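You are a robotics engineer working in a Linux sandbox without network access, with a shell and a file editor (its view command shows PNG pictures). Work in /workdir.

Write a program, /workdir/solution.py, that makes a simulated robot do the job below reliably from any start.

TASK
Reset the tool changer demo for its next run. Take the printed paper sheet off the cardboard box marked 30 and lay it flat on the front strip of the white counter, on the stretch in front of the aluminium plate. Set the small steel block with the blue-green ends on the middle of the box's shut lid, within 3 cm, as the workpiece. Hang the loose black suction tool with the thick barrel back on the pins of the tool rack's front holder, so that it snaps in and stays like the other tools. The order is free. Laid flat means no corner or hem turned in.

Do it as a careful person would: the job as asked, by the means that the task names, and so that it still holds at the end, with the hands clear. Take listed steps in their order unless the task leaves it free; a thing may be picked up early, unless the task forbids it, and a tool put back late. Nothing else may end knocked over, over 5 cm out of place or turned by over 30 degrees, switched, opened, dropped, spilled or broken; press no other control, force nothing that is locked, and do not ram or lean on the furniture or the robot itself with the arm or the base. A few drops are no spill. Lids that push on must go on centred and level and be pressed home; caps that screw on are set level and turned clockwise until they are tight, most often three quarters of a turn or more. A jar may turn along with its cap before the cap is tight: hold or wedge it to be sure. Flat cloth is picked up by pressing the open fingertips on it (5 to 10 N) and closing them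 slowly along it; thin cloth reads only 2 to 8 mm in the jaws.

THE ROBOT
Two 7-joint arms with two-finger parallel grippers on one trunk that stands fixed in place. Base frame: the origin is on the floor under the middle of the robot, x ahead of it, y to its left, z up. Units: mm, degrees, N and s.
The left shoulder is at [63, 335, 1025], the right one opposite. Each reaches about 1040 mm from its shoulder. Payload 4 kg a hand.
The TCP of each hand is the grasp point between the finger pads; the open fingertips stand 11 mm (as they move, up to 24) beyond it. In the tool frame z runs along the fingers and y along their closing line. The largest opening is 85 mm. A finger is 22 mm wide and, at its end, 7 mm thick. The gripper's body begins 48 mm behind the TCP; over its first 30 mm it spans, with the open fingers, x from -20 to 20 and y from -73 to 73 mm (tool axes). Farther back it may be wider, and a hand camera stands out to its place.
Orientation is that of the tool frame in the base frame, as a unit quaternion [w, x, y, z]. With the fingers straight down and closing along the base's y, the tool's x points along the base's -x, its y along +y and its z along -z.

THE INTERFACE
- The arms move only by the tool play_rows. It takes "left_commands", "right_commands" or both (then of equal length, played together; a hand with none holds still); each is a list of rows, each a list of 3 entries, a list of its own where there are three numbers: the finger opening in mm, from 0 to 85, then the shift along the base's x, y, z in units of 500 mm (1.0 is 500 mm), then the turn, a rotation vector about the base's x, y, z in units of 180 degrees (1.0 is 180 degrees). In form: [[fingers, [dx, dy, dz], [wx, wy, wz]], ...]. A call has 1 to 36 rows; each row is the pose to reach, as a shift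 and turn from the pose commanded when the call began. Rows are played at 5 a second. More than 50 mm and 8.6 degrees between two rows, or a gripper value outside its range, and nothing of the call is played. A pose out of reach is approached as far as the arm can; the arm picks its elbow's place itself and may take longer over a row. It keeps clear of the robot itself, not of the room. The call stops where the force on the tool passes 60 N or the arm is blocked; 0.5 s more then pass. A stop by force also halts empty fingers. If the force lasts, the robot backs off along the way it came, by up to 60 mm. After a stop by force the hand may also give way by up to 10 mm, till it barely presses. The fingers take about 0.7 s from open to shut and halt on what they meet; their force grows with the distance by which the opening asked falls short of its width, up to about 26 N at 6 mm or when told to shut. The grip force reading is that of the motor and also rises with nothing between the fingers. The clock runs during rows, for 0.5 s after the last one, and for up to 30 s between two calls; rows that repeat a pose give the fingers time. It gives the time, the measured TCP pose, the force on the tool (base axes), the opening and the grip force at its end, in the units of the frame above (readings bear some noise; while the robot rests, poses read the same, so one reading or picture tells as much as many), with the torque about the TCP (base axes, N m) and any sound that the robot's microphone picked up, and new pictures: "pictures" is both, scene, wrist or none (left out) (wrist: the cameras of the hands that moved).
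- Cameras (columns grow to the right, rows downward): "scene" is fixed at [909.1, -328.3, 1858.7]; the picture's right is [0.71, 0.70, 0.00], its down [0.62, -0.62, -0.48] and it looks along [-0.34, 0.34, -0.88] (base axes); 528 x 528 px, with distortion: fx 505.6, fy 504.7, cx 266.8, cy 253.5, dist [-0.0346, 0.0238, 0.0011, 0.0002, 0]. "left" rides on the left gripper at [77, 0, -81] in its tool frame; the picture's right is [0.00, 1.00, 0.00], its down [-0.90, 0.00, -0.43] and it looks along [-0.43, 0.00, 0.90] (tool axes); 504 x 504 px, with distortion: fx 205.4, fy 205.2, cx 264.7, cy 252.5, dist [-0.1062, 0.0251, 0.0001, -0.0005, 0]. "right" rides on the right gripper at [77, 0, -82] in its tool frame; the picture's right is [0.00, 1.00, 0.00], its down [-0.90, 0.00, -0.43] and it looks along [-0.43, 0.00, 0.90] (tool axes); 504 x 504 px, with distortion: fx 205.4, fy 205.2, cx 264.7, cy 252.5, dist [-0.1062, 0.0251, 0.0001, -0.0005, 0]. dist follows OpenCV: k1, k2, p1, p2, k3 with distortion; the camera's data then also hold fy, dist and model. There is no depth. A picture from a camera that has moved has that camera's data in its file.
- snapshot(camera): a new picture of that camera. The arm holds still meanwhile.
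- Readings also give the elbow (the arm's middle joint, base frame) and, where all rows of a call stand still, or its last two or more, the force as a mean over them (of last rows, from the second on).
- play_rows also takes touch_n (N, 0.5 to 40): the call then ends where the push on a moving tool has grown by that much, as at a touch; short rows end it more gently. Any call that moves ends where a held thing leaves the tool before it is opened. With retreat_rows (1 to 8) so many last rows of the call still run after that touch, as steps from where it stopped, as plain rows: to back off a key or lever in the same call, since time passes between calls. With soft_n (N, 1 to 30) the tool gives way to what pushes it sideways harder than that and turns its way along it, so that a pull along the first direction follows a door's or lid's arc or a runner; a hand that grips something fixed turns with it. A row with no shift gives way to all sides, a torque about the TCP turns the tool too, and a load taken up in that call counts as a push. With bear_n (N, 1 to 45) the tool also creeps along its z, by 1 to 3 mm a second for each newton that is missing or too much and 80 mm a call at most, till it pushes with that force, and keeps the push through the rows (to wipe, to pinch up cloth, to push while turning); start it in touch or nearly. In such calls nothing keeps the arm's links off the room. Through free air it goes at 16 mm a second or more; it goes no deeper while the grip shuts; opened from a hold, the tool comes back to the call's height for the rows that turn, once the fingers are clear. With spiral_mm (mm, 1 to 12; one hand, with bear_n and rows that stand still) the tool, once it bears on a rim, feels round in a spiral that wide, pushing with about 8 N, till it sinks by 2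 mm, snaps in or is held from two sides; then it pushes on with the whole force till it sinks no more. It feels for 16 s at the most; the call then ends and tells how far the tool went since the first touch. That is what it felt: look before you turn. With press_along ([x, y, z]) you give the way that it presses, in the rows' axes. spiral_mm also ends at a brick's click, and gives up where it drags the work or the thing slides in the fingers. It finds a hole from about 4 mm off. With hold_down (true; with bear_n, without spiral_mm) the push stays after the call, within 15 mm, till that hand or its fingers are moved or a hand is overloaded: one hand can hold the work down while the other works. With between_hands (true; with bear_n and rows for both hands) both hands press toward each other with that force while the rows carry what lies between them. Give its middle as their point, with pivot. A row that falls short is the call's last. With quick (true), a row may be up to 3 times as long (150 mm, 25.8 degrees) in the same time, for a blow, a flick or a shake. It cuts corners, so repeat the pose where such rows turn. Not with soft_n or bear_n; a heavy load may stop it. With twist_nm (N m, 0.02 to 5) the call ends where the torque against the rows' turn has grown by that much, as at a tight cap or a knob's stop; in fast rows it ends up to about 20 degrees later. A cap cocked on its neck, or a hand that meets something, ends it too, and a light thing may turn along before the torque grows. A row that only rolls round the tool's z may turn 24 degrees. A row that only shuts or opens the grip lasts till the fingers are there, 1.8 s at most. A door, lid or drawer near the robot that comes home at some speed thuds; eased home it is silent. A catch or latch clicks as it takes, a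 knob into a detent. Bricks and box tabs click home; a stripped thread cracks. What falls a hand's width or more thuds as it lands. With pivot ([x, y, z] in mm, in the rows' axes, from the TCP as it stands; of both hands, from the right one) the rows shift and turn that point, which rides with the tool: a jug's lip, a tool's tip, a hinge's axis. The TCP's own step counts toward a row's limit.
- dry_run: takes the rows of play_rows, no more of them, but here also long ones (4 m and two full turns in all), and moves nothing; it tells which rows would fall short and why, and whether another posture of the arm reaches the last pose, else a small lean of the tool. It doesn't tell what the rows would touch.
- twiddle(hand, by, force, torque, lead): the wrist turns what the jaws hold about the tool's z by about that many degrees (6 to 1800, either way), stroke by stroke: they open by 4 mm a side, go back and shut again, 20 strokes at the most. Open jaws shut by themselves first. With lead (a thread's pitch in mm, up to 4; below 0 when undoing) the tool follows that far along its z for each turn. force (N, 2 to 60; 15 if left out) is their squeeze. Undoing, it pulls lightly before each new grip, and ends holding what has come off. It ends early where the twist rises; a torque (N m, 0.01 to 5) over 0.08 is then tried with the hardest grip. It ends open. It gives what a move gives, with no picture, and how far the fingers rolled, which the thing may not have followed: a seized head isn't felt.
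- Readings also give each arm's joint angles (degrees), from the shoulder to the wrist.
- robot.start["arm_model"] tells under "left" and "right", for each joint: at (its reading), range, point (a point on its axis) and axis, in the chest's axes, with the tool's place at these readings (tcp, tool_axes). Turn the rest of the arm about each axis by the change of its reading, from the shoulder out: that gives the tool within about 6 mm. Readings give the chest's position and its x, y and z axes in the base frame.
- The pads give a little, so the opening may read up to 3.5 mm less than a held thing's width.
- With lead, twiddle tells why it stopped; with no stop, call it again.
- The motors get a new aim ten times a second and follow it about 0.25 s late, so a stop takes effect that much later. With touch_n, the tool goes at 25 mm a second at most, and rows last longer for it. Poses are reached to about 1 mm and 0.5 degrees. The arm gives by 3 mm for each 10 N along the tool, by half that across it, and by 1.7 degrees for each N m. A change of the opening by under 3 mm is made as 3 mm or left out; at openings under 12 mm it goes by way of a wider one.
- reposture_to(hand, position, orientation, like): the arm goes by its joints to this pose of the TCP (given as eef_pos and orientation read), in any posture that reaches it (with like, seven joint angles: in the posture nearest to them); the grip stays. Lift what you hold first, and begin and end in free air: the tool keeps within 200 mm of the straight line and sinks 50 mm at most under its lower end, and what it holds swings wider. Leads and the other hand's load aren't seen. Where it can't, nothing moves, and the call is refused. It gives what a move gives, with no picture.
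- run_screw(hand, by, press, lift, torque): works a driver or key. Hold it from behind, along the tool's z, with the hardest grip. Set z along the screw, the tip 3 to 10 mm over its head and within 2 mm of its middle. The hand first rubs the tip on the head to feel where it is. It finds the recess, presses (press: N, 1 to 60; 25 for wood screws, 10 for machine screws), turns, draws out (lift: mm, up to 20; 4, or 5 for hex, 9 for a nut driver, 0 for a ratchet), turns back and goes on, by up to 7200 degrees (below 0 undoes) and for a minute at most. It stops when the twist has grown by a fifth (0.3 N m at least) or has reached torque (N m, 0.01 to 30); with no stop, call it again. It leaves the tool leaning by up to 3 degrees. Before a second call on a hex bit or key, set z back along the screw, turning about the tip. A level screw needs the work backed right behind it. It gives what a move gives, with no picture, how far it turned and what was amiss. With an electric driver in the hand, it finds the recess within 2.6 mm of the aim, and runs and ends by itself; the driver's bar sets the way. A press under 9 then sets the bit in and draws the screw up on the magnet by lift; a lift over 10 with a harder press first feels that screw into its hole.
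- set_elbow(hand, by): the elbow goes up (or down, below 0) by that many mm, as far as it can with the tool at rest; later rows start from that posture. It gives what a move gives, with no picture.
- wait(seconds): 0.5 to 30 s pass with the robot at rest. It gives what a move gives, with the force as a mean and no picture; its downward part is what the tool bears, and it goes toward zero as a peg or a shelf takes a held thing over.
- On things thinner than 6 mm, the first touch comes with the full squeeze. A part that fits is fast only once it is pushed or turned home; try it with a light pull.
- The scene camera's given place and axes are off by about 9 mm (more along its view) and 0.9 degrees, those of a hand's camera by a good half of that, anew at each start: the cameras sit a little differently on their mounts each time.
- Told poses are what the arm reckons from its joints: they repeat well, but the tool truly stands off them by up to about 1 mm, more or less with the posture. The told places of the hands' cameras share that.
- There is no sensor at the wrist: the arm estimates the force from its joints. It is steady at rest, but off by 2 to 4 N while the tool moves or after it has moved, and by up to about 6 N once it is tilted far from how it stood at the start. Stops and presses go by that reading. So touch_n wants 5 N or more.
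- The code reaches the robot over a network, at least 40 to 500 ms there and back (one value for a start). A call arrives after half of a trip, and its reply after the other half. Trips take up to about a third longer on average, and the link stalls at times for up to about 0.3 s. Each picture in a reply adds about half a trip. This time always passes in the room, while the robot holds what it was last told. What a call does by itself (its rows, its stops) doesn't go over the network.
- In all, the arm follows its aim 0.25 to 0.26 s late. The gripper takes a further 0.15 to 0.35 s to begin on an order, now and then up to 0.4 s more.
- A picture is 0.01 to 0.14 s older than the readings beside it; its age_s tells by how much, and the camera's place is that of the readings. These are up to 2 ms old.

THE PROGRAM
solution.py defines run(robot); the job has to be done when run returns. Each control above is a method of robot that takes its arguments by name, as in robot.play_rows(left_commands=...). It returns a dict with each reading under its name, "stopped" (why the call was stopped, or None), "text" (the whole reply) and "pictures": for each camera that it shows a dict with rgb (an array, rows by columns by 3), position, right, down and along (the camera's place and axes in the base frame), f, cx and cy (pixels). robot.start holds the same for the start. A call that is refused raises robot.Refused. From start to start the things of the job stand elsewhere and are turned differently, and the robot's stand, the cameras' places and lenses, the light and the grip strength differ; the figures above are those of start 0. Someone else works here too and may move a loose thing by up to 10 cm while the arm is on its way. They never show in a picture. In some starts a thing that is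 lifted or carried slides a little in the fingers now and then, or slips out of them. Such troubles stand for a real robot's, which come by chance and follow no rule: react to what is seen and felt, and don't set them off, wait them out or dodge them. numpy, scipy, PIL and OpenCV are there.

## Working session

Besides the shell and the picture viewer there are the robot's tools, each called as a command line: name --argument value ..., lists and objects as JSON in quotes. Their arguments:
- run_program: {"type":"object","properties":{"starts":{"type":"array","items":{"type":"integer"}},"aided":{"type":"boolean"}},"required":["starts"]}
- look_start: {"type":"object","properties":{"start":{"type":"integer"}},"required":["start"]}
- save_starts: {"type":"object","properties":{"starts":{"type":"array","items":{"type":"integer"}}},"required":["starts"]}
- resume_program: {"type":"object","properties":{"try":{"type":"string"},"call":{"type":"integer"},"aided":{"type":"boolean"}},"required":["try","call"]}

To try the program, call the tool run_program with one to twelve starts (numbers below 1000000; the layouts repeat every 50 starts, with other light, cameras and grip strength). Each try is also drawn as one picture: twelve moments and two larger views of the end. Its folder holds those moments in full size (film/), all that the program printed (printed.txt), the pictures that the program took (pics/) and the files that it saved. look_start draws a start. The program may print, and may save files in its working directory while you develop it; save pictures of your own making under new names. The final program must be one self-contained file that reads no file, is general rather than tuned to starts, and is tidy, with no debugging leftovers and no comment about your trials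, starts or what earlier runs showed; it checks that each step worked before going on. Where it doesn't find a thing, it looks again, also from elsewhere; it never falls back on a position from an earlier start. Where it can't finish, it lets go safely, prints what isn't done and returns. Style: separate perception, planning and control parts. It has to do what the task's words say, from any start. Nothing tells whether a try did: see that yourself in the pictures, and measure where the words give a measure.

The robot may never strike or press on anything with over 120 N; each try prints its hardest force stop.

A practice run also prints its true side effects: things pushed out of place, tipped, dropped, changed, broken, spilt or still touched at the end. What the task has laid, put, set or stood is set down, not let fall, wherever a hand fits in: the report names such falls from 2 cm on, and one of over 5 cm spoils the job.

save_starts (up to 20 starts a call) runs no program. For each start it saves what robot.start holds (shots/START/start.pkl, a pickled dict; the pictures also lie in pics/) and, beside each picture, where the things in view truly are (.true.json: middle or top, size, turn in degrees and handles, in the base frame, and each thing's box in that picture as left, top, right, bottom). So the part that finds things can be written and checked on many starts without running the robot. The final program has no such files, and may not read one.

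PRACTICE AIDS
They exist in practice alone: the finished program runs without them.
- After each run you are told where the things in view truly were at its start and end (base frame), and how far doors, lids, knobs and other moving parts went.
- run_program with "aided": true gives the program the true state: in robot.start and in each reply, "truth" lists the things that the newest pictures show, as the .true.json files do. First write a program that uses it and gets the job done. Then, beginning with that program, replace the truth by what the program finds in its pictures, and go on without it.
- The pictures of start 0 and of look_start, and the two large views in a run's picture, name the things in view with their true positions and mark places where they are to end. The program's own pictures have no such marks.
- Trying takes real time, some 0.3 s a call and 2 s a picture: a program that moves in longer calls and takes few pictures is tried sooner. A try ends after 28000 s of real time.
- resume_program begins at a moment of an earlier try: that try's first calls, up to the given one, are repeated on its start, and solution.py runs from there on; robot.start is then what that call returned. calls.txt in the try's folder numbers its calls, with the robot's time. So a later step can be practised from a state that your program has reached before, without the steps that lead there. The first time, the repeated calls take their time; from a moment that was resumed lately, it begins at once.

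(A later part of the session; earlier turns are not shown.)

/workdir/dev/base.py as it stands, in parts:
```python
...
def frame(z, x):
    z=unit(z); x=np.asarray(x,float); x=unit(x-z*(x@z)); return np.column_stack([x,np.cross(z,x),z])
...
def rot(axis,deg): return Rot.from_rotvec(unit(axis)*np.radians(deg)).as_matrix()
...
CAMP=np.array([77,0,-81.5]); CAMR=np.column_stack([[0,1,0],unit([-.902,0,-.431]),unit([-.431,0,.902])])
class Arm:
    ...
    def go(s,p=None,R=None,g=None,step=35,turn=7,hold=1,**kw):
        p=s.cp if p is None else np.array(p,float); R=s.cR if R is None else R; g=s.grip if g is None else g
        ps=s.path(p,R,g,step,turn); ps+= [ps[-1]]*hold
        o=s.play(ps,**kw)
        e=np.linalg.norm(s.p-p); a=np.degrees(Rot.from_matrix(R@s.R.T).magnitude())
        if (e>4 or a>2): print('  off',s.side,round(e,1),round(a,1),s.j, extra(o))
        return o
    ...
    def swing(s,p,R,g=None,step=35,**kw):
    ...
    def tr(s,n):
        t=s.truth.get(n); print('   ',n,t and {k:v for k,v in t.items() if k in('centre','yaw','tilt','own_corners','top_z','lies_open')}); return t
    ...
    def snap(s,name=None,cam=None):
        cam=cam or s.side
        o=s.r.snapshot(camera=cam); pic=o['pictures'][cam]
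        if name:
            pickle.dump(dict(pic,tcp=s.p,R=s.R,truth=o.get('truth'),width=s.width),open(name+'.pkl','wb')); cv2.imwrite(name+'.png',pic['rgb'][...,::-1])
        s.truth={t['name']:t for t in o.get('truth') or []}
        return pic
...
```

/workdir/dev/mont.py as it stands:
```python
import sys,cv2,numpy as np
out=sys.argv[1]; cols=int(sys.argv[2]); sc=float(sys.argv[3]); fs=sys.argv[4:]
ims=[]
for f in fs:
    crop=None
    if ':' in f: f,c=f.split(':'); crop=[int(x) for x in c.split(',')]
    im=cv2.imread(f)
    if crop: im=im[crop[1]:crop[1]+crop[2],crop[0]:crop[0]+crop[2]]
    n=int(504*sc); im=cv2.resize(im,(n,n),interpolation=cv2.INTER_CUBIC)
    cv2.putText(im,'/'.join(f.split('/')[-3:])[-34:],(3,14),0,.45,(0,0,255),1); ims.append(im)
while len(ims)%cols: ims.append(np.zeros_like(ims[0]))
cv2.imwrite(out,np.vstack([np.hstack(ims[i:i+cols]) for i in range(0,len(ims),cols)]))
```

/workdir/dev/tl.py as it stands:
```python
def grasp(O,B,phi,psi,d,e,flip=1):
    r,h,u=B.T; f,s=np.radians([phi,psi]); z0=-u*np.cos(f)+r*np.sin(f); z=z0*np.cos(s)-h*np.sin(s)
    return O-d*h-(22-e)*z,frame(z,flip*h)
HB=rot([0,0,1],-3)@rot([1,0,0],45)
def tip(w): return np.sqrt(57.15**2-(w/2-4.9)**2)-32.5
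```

View /workdir/start0/pics/000_scene.png

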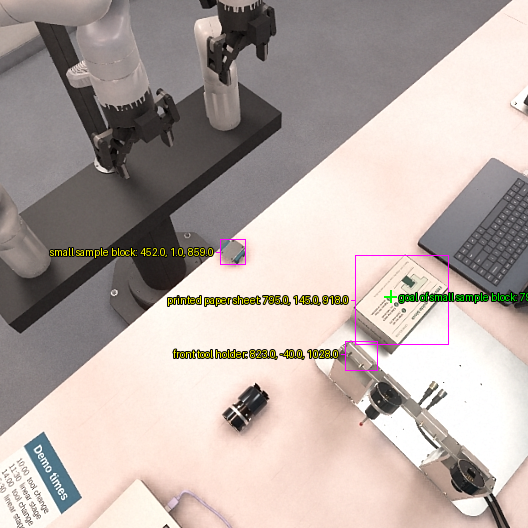

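```bash
cd /workdir; ls runs; ls runs/005*/ runs/006*/ runs/009*/ runs/010*/ runs/015*/ runs/016*/ | head -150 | tr '\n' ' '; cat shots/0/pics/000_scene.true.json | head -c 3500
```

```text
002_start1
005_start0
006_start0
007_start0
008_start0
009_start17
010_start4
011_start4
012_start4
013_start4
014_start32
015_start32
016_start32
runs/005_start0/: calls.txt film film.png hold1.pkl hold1.png hold2.pkl hold2.png hold3.pkl hold3.png pap1.pkl pap1.png pap2.pkl pap2.png pap3.pkl pap3.png pics printed.txt scene1.pkl scene1.png solution.py tool1.pkl tool1.png tool2.pkl tool2.png tool3.pkl tool3.png  runs/006_start0/: calls.txt film film.png h2.pkl h2.png h3.pkl h3.png h4.pkl h4.png h5.pkl h5.png h6.pkl h6.png p1.pkl p1.png p2.pkl p2.png p3.pkl p3.png pics printed.txt solution.py t1.pkl t1.png t2.pkl t2.png t3.pkl t3.png t4.pkl t4.png  runs/009_start17/: c00.pkl c00.png c01.pkl c01.png c02.pkl c02.png c03.pkl c03.png c04.pkl c04.png c05.pkl c05.png c06.pkl c06.png c07.pkl c07.png c08.pkl c08.png c09.pkl c09.png c10.pkl c10.png c11.pkl c11.png calls.txt film film.png h00.pkl h00.png h01.pkl h01.png h02.pkl h02.png h03.pkl h03.png h04.pkl h04.png h05.pkl h05.png h06.pkl h06.png h07.pkl h07.png h08.pkl h08.png h09.pkl h09.png h10.pkl h10.png h11.pkl h11.png h12.pkl h12.png h13.pkl h13.png h14.pkl h14.png pics printed.txt solution.py  runs/010_start4/: a0.pkl a0.png a1.pkl a1.png a2.pkl a2.png a3.pkl a3.png a4.pkl a4.png a5.pkl a5.png a6.pkl a6.png a7.pkl a7.png a8.pkl a8.png calls.txt film film.png pics printed.txt solution.py  runs/015_start32/: calls.txt {"time_s": 0.0, "things": [{"name": "printed paper sheet", "centre": [795.0, 145.0, 918.0], "corners": [[849.0, 63.0, 918.0], [848.0, 228.0, 919.0], [741.0, 228.0, 918.0], [742.0, 63.0, 920.0]], "top_z": 920.0, "own_corners":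 [[741.0, 228.0, 918.0], [742.0, 63.0, 920.0], [849.0, 63.0, 918.0], [848.0, 228.0, 919.0]], "lies_open": 1.0, "box": [355, 255, 448, 344]}, {"name": "counter front strip", "top": [555.0, 170.0, 850.0], "size": [1120.0, 250.0], "yaw": -90.0}, {"name": "small sample block", "centre": [452.0, 1.0, 859.0], "size": [50.0, 47.0, 19.0], "yaw": -173.0, "tilt": 0, "foot_top_z": [850.0, 869.0], "box": [220, 239, 245, 264]}, {"name": "box top", "top": [796.0, 145.0, 918.0], "size": [168.0, 111.0], "yaw": -90.0}, {"name": "front tool holder", "centre": [823.0, -40.0, 1028.0], "size": [14.0, 51.0, 57.0], "yaw": 87.0, "tilt": 45, "foot_top_z": [1003.0, 1052.0], "box": [345, 341, 377, 370]}]}
```

```bash
cd /workdir; python3 dev/mont.py pics/a.png 3 1 runs/009_start17/c00.png runs/009_start17/c05.png runs/009_start17/h01.png runs/009_start17/h07.png runs/010_start4/a0.png runs/010_start4/a6.png
```

```text
(no output)
```

View /workdir/pics/a.png

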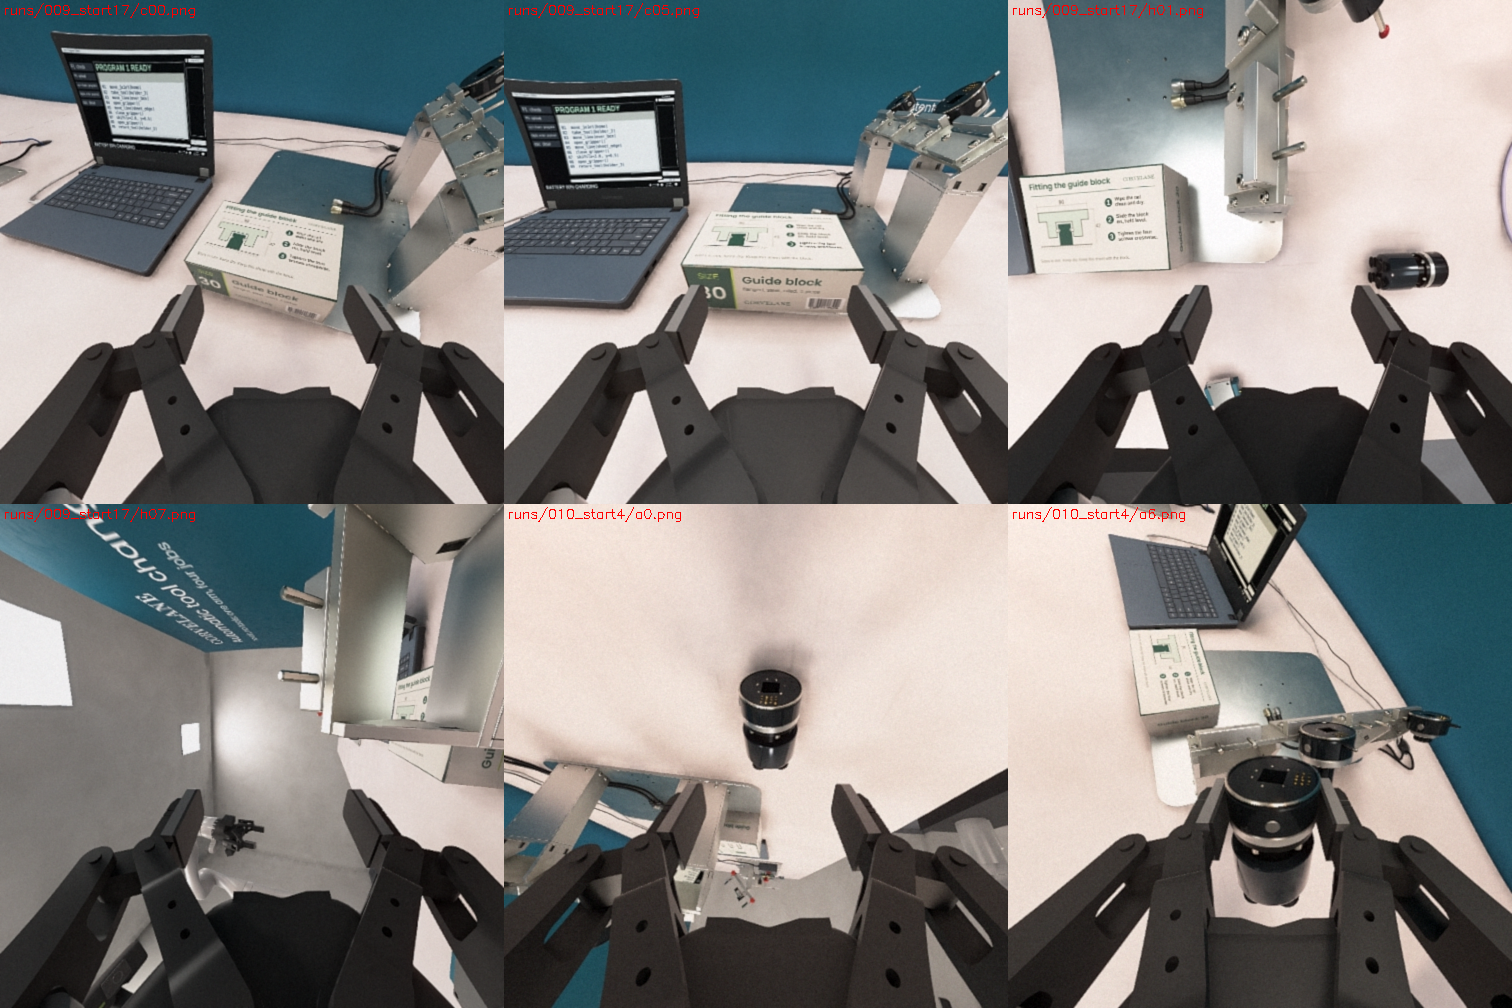

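```bash
cd /workdir; python3 - <<'E'
import json,glob
for s in range(50):
    T={}
    for f in glob.glob(f'shots/{s}/pics/*.true.json'):
        for t in json.load(open(f))['things']: T[t['name']]=t
    def g(n):
        t=T.get(n)
        if not t: return '-'
        p=t.get('centre') or t.get('top'); return '%d,%d,%d'%tuple(p)+('/%d'%t['yaw'] if 'yaw' in t else '')
    print(s,g('box top'),g('printed paper sheet'),g('small sample block'),g('suction tool'),g('front tool holder'))
E
grep -n "def run" -A40 runs/009_start17/solution.py
```

```text
0 796,145,918/-90 795,145,918 452,1,859/-173 - 823,-40,1028/87
1 796,145,918/-90 795,145,918 675,3,859/76 - 823,-40,1028/87
2 846,95,918/-90 845,95,918 659,-365,859/-138 - 873,-90,1028/87
3 796,95,918/-90 795,95,918 471,-351,859/-14 - 823,-90,1028/87
4 846,145,918/-90 845,145,918 534,-396,859/79 - 873,-40,1028/87
5 796,145,918/-90 795,145,918 454,-190,859/-71 - 823,-40,1028/87
6 846,95,918/-90 845,95,918 731,70,859/-22 - 873,-90,1028/87
7 746,95,918/-90 745,95,918 562,-26,859/125 - 773,-90,1028/87
8 846,95,918/-90 845,95,918 602,-275,859/81 - 873,-90,1028/87
9 796,95,918/-90 795,95,918 790,-220,859/-90 - 823,-90,1028/87
10 796,95,918/-90 795,95,918 534,-272,859/43 - 823,-90,1028/87
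11 796,145,918/-90 795,145,918 582,-369,859/-113 - 823,-40,1028/87
12 796,145,918/-90 795,145,918 442,-285,859/-167 - 823,-40,1028/87
13 796,45,918/-90 795,45,918 628,-254,859/-161 - 823,-140,1028/87
14 746,95,918/-90 745,95,918 624,41,859/168 - 773,-90,1028/87
15 796,45,918/-90 795,45,918 458,-175,859/-103 - 823,-140,1028/87
16 746,145,918/-90 745,145,918 521,-83,859/-62 - 773,-40,1028/87
17 746,45,918/-90 745,45,918 494,-65,859/-79 - 773,-140,1028/87
18 796,95,918/-90 795,95,918 648,-290,859/3 - 823,-90,1028/87
19 796,95,918/-90 795,95,918 566,-65,859/53 - 823,-90,1028/87
20 846,145,918/-90 845,145,918 630,131,859/153 - 873,-40,1028/87
21 796,95,918/-90 795,95,918 688,-385,859/137 - 823,-90,1028/87
22 746,45,918/-90 745,45,918 577,-200,859/152 - 773,-140,1028/87
23 796,95,918/-90 795,95,918 561,-309,859/-91 - 823,-90,1028/87
24 846,95,918/-90 845,95,918 598,-361,859/117 - 873,-90,1028/87
25 796,145,918/-90 795,145,918 466,-147,859/-115 - 823,-40,1028/87
26 846,95,918/-90 845,95,918 599,-274,859/73 - 873,-90,1028/87
27 746,45,918/-90 745,45,918 532,106,859/179 - 773,-140,1028/87
28 796,145,918/-90 795,145,918 632,173,859/98 - 823,-40,1028/87
29 746,95,918/-90 745,95,918 561,-99,859/-178 - 773,-90,1028/87
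30 846,145,918/-90 845,145,918 592,69,859/-135 - 873,-40,1028/87
31 846,95,918/-90 845,95,918 641,-419,859/-151 - 873,-90,1028/87
32 846,45,918/-90 845,45,918 539,-222,859/102 - 873,-140,1028/87
33 846,145,918/-90 845,145,918 638,-223,859/-69 - 873,-40,1028/87
34 846,95,918/-90 845,95,918 739,-393,859/119 - 873,-90,1028/87
35 746,95,918/-90 745,95,918 518,-168,859/161 - 773,-90,1028/87
36 796,95,918/-90 795,95,918 615,-299,859/179 - 823,-90,1028/87
37 746,45,918/-90 745,45,918 450,-438,859/96 670,-316,874/-90 773,-140,1028/87
38 846,145,918/-90 845,145,918 575,-146,859/-64 - 873,-40,1028/87
39 746,95,918/-90 745,95,918 591,-382,859/8 - 773,-90,1028/87
40 796,45,918/-90 795,45,918 561,-458,859/18 - 823,-140,1028/87
41 796,145,918/-90 795,145,918 619,-226,859/-164 - 823,-40,1028/87
42 846,95,918/-90 845,95,918 636,49,859/-135 - 873,-90,1028/87
43 746,95,918/-90 745,95,918 403,-180,859/-52 - 773,-90,1028/87
44 796,45,918/-90 795,45,918 481,-440,859/-59 - 823,-140,1028/87
45 796,95,918/-90 795,95,918 544,-386,859/-153 - 823,-90,1028/87
46 796,45,918/-90 795,45,918 479,-415,859/-56 - 823,-140,1028/87
47 796,95,918/-90 795,95,918 570,-299,859/175 - 823,-90,1028/87
48 796,145,918/-90 795,145,918 682,-127,859/144 - 823,-40,1028/87
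49 796,95,918/-90 795,95,918 619,-309,859/160 - 823,-90,1028/87
94:def run(robot):
95-    L=Arm(robot,'left'); R=Arm(robot,'right')
96-    H=np.array([773,-140,1028.]); Y=rot([0,0,1],-3)
97-    Pn=H+Y@[0,-15,18]
98-    L.go([340,330,1200])
99-    B=np.array([746,45,900.])
100-    R.travel(*campose([600,0,1100],B,[0,0,-1])); n=0
101-    for c,d in [([600,0,1100],[0,0,-1]),([620,0,1080],[0,.4,-1]),([630,20,1080],[0,1,-1]),([640,40,1090],[0,1,-.3]),([600,70,1080],[0,.5,-1]),([560,40,1040],[0,0,-1]),([580,-30,1060],[0,-.5,-1]),([620,0,1090],[0,-1,-1]),([650,20,1100],[0,-1,-.4]),([680,30,1110],[-1,-.5,0]),([700,45,1100],[-1,0,0])]:
102-        R.go(*campose(c,B,d),hold=2); R.snap('c%02d'%n); n+=1
103-    R.go([600,-100,1100],frame([1,0,-1],[1,0,0])); R.snap('c%02d'%n)
104-    n=0
105-    for a,lean,dist,dx in [(90,45,110,-20),(90,20,80,-15),(120,25,80,-20),(70,10,75,-5),(45,5,75,0),(20,0,70,0),(0,0,70,0),(-15,10,75,-5),(10,30,80,-20),(45,30,80,-20),(45,55,100,-20),(70,60,100,-20)]:
106-        out=Y@np.array([-np.sin(np.radians(lean)),-np.cos(np.radians(a))*np.cos(np.radians(lean)),np.sin(np.radians(a))*np.cos(np.radians(lean))])
107-        G=frame(-out,Y[:,0]); c=Pn+out*dist+Y[:,0]*dx
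108-        R.go(c-G@CAMP,G,hold=2,touch_n=15) if 0 else R.go(c-G@CAMP,G,hold=2,step=20,turn=5)
109-        R.snap('h%02d'%n); n+=1
110-    for c in ([-130,-15,18],[-130,-15,50],[-130,20,30]):
111-        G=frame(Y[:,0],[0,0,1]); R.go(H+Y@c-[20,0,0]-G@CAMP,G,hold=2); R.snap('h%02d'%n); n+=1
```

```bash
cd /workdir; ls shots/3/pics; python3 - <<'E'
import pickle,cv2,numpy as np
ims=[]
for s in (3,8,21,44):
    d=pickle.load(open(f'shots/{s}/start.pkl','rb'))
    ims.append(np.vstack([cv2.resize(d['pictures'][c]['rgb'][...,::-1],(400,400),interpolation=cv2.INTER_AREA) for c in ('scene','left','right')]))
cv2.imwrite('pics/a.png',np.hstack(ims))
print(d.keys()); print({k:v for k,v in d['pictures']['scene'].items() if k!='rgb'})
E
```

```text
000_left.json
000_left.png
000_left.true.json
000_right.json
000_right.png
000_right.true.json
000_scene.json
000_scene.png
000_scene.true.json
dict_keys(['stopped', 'text', 'clock', 'left_eef_pos', 'left_orientation', 'left_contact_force', 'left_torque', 'left_grip_width', 'left_finger_force', 'left_joint angles', 'left_elbow', 'right_eef_pos', 'right_orientation', 'right_contact_force', 'right_torque', 'right_grip_width', 'right_finger_force', 'right_joint angles', 'right_elbow', 'chest position', 'chest axes', 'pictures', 'arm_model'])
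{'position': array([ 905. , 1220.1, 1715.8]), 'right': array([-0.9487,  0.3162,  0.    ]), 'down': array([ 0.1779,  0.5337, -0.8268]), 'along': array([-0.2614, -0.7843, -0.5626]), 'f': 693.5, 'cx': 266.8, 'cy': 253.5, 'fy': 692.3, 'dist': array([-0.0346,  0.0238,  0.0011,  0.0002,  0.    ]), 'model': 'radial', 'age_s': 0.101}
```

View /workdir/pics/a.png

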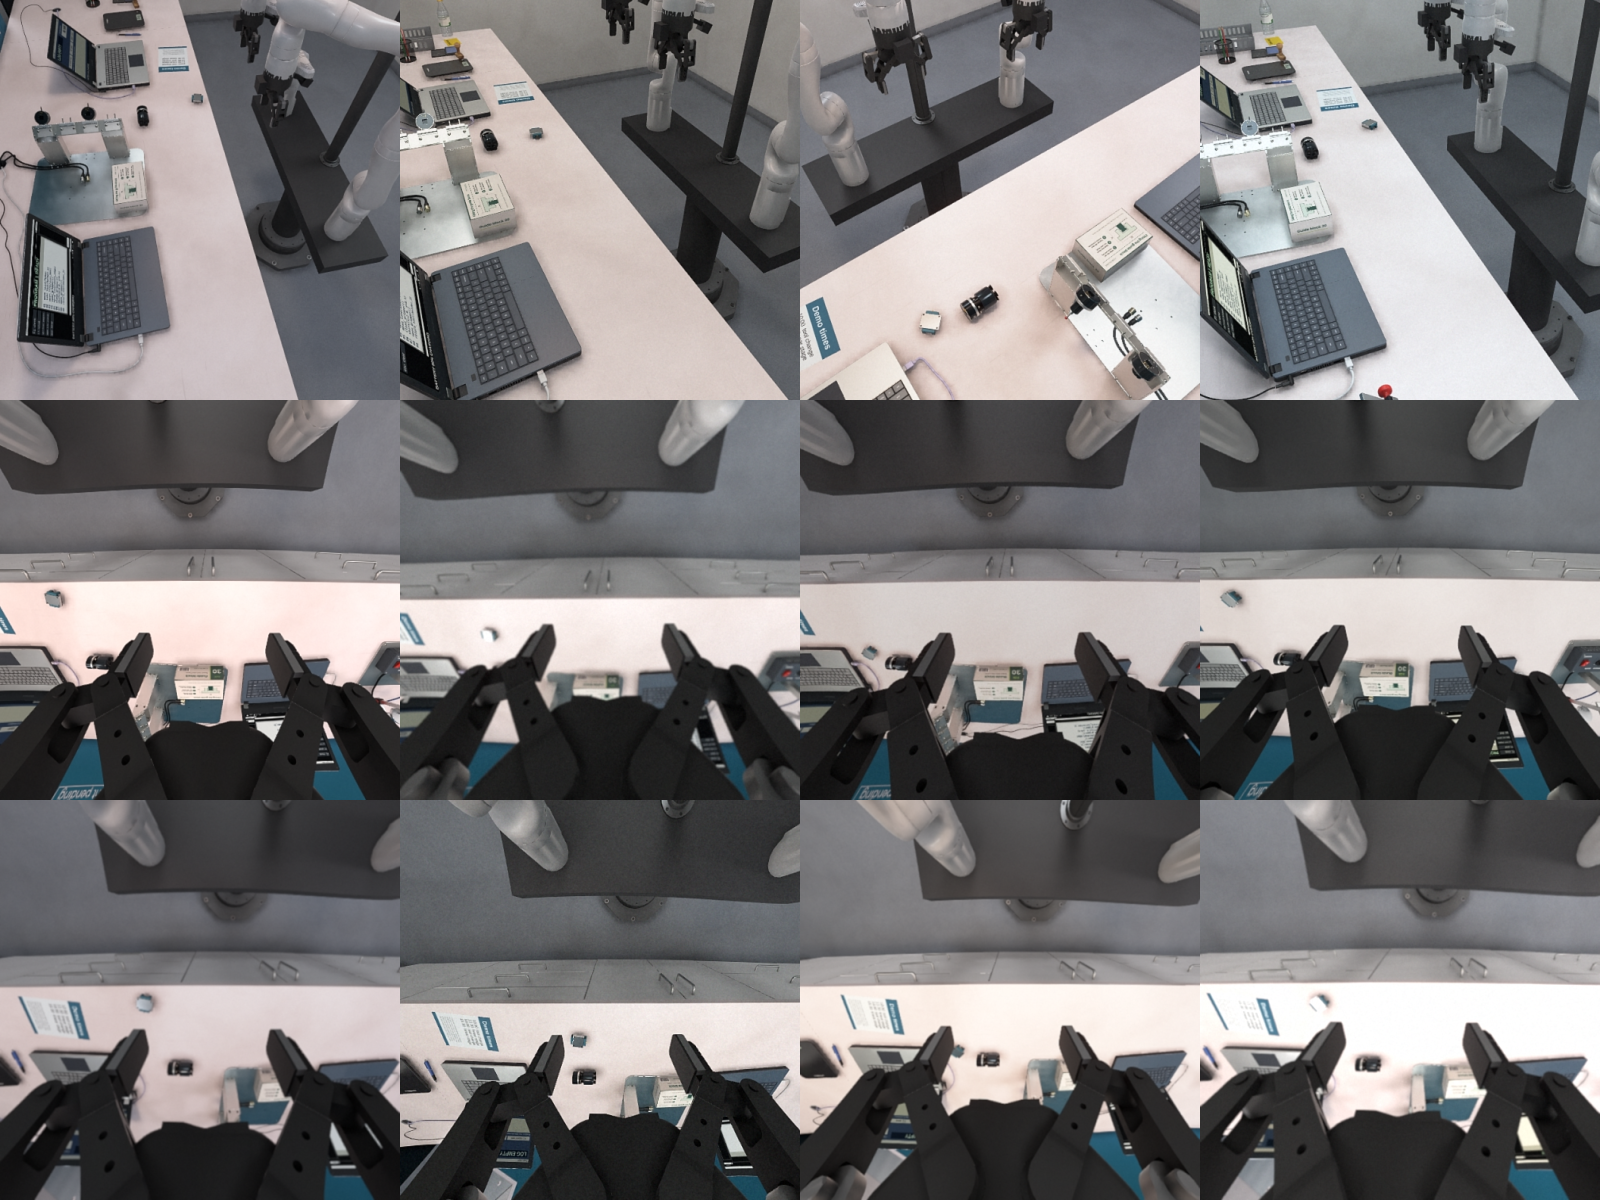

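```bash
cd /workdir; python3 - <<'E'
import pickle,cv2,numpy as np
o=[]
for s in range(50):
    d=pickle.load(open(f'shots/{s}/start.pkl','rb')); r=[]
    for c in ('left','right'):
        im=d['pictures'][c]['rgb'].astype(np.float32); g=im.mean(2); w=np.median(im[g>np.percentile(g,85)],axis=0)
        gr=np.hypot(cv2.Sobel(g,-1,1,0),cv2.Sobel(g,-1,0,1))/8
        r.append('%3d %3d %3d sh%2d n%.1f'%(*w,np.percentile(gr,99.7),np.std((g-cv2.blur(g,(5,5)))[150:190,60:140])))
    o.append('%2d '%s+' | '.join(r))
for i in range(25): print(o[i],'  ||  ',o[i+25])
E
cat > dev/e5.py <<'E'
def lean(l,az=0):
    Z=rot([0,0,1],az); l=np.radians(l); return Z@frame([np.sin(l),0,-np.cos(l)],[np.cos(l),0,np.sin(l)])
def run(robot):
    L=Arm(robot,'left'); R=Arm(robot,'right'); T0=dict(R.truth)
    H=np.array(T0['front tool holder']['centre']); T=H+[-103,-176,-154]; B=H+[-27,185,-110]; b=T0['small sample block']
    L.swing([450,200,1200],lean(45,-10)); R.swing([450,-250,1200],lean(45,10)); L.snap('sl'); R.snap('sr')
    G=lean(50); L.swing(B+[-150,0,60],G); L.snap('box')
    G=lean(35); L.swing(B-G[:,2]*80,G,60); L.snap('sheet')
    L.swing([400,350,1200],lean(35),85)
    Y=rot([0,0,1],-3); Pn=H+Y@[0,-18,12]
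    G=lean(50,15); R.swing(Pn+[-130,-20,160]-G@CAMP,G); R.snap('rack')
    for n,(c,l,az) in enumerate([([-45,-5,85],35,10),([-45,35,80],35,0),([-50,-40,75],35,30),([-85,0,55],55,10)]):
        G=lean(l,az); R.go(Pn+c-G@CAMP,G,hold=2); R.snap('pin%d'%n)
    R.go(R.cp+[-100,0,30])
    G=lean(35,5); R.swing(T+[-50,0,200]-G@CAMP,G); R.snap('tool')
    Bt=rot([0,0,1],180); p,G=grasp(T+35*Bt[:,1],Bt,-5,30,52,14)
    R.swing(p-70*G[:,2],G,70); R.snap('face'); R.tr('suction tool')
    R.swing([450,-250,1100],lean(25),85)
    az=(b['yaw']+90)%180-90; G=lean(20 if abs(az)<50 else 0,az); c=np.array(b['centre'])
    R.swing(c-85*G[:,2],G,68); R.snap('block'); print(b['centre'],b['yaw']); R.tr('small sample block')
E
cat dev/base.py dev/kin.py dev/tl.py dev/e5.py > solution.py
```

```text
 0 247 244 245 sh72 n1.2 | 255 254 248 sh68 n1.4   ||   25 246 236 230 sh71 n2.1 | 250 236 229 sh56 n2.1
 1 243 232 231 sh65 n1.2 | 249 230 224 sh82 n3.6   ||   26 231 219 214 sh71 n1.8 | 236 239 245 sh87 n1.8
 2 245 233 234 sh56 n0.8 | 224 216 218 sh71 n0.8   ||   27 222 205 203 sh69 n4.2 | 230 220 226 sh56 n3.8
 3 255 238 233 sh81 n1.6 | 220 207 208 sh49 n0.7   ||   28 246 231 225 sh70 n1.1 | 234 219 214 sh68 n4.4
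 4 225 205 194 sh59 n1.4 | 252 237 227 sh70 n1.8   ||   29 234 237 239 sh69 n4.8 | 239 243 248 sh72 n6.0
 5 253 244 242 sh61 n2.2 | 233 222 220 sh58 n3.3   ||   30 250 245 239 sh92 n2.0 | 255 255 254 sh92 n1.5
 6 255 246 236 sh57 n1.4 | 254 248 244 sh73 n0.9   ||   31 255 253 244 sh57 n1.2 | 242 237 231 sh64 n0.8
 7 226 225 233 sh85 n6.2 | 250 244 250 sh62 n5.0   ||   32 251 236 231 sh53 n0.6 | 254 242 238 sh71 n0.9
 8 246 235 232 sh50 n1.4 | 235 225 221 sh85 n2.2   ||   33 233 223 218 sh78 n1.2 | 240 236 231 sh83 n2.2
 9 255 250 249 sh74 n3.2 | 223 209 205 sh57 n1.0   ||   34 255 255 255 sh94 n1.3 | 255 254 251 sh77 n1.0
10 250 237 230 sh66 n1.5 | 248 239 232 sh70 n0.9   ||   35 243 226 220 sh65 n4.8 | 224 214 212 sh66 n3.6
11 187 175 172 sh54 n2.3 | 253 240 236 sh52 n1.6   ||   36 253 227 224 sh65 n1.1 | 254 243 238 sh80 n1.9
12 212 205 215 sh73 n1.8 | 229 222 228 sh44 n2.0   ||   37 217 207 201 sh46 n3.3 | 226 220 215 sh57 n6.3
13 248 232 223 sh71 n1.7 | 255 255 254 sh79 n2.2   ||   38 200 188 181 sh72 n1.0 | 234 224 222 sh54 n0.7
14 250 231 225 sh56 n2.7 | 247 222 205 sh53 n4.0   ||   39 255 249 235 sh79 n7.0 | 255 254 253 sh53 n4.0
15 229 224 221 sh77 n2.7 | 230 223 222 sh76 n1.7   ||   40 245 235 239 sh64 n3.7 | 213 207 216 sh63 n1.4
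16 226 216 216 sh83 n3.1 | 246 229 221 sh71 n8.7   ||   41 224 212 212 sh49 n1.0 | 235 220 214 sh74 n4.6
17 250 238 230 sh59 n3.8 | 230 215 208 sh62 n5.3   ||   42 255 255 255 sh78 n0.9 | 238 223 213 sh55 n1.9
18 230 216 214 sh49 n0.9 | 252 254 255 sh75 n1.2   ||   43 255 253 250 sh85 n8.6 | 246 238 233 sh53 n4.4
19 241 234 231 sh77 n1.8 | 245 237 229 sh56 n0.7   ||   44 231 224 220 sh69 n2.6 | 255 255 255 sh63 n2.3
20 217 211 205 sh51 n1.1 | 226 222 218 sh74 n2.0   ||   45 244 223 213 sh69 n2.4 | 231 213 209 sh82 n1.2
21 211 203 201 sh62 n1.4 | 252 242 235 sh63 n0.8   ||   46 230 230 233 sh85 n5.9 | 236 237 237 sh71 n4.4
22 224 213 209 sh68 n5.3 | 255 247 241 sh67 n6.5   ||   47 255 249 252 sh91 n1.1 | 240 231 239 sh63 n2.2
23 255 209 182 sh60 n2.8 | 209 204 204 sh69 n0.8   ||   48 222 215 222 sh54 n2.5 | 194 181 180 sh59 n1.0
24 240 235 231 sh68 n0.8 | 255 255 253 sh71 n1.0   ||   49 244 236 227 sh81 n1.2 | 254 242 234 sh64 n1.1
```

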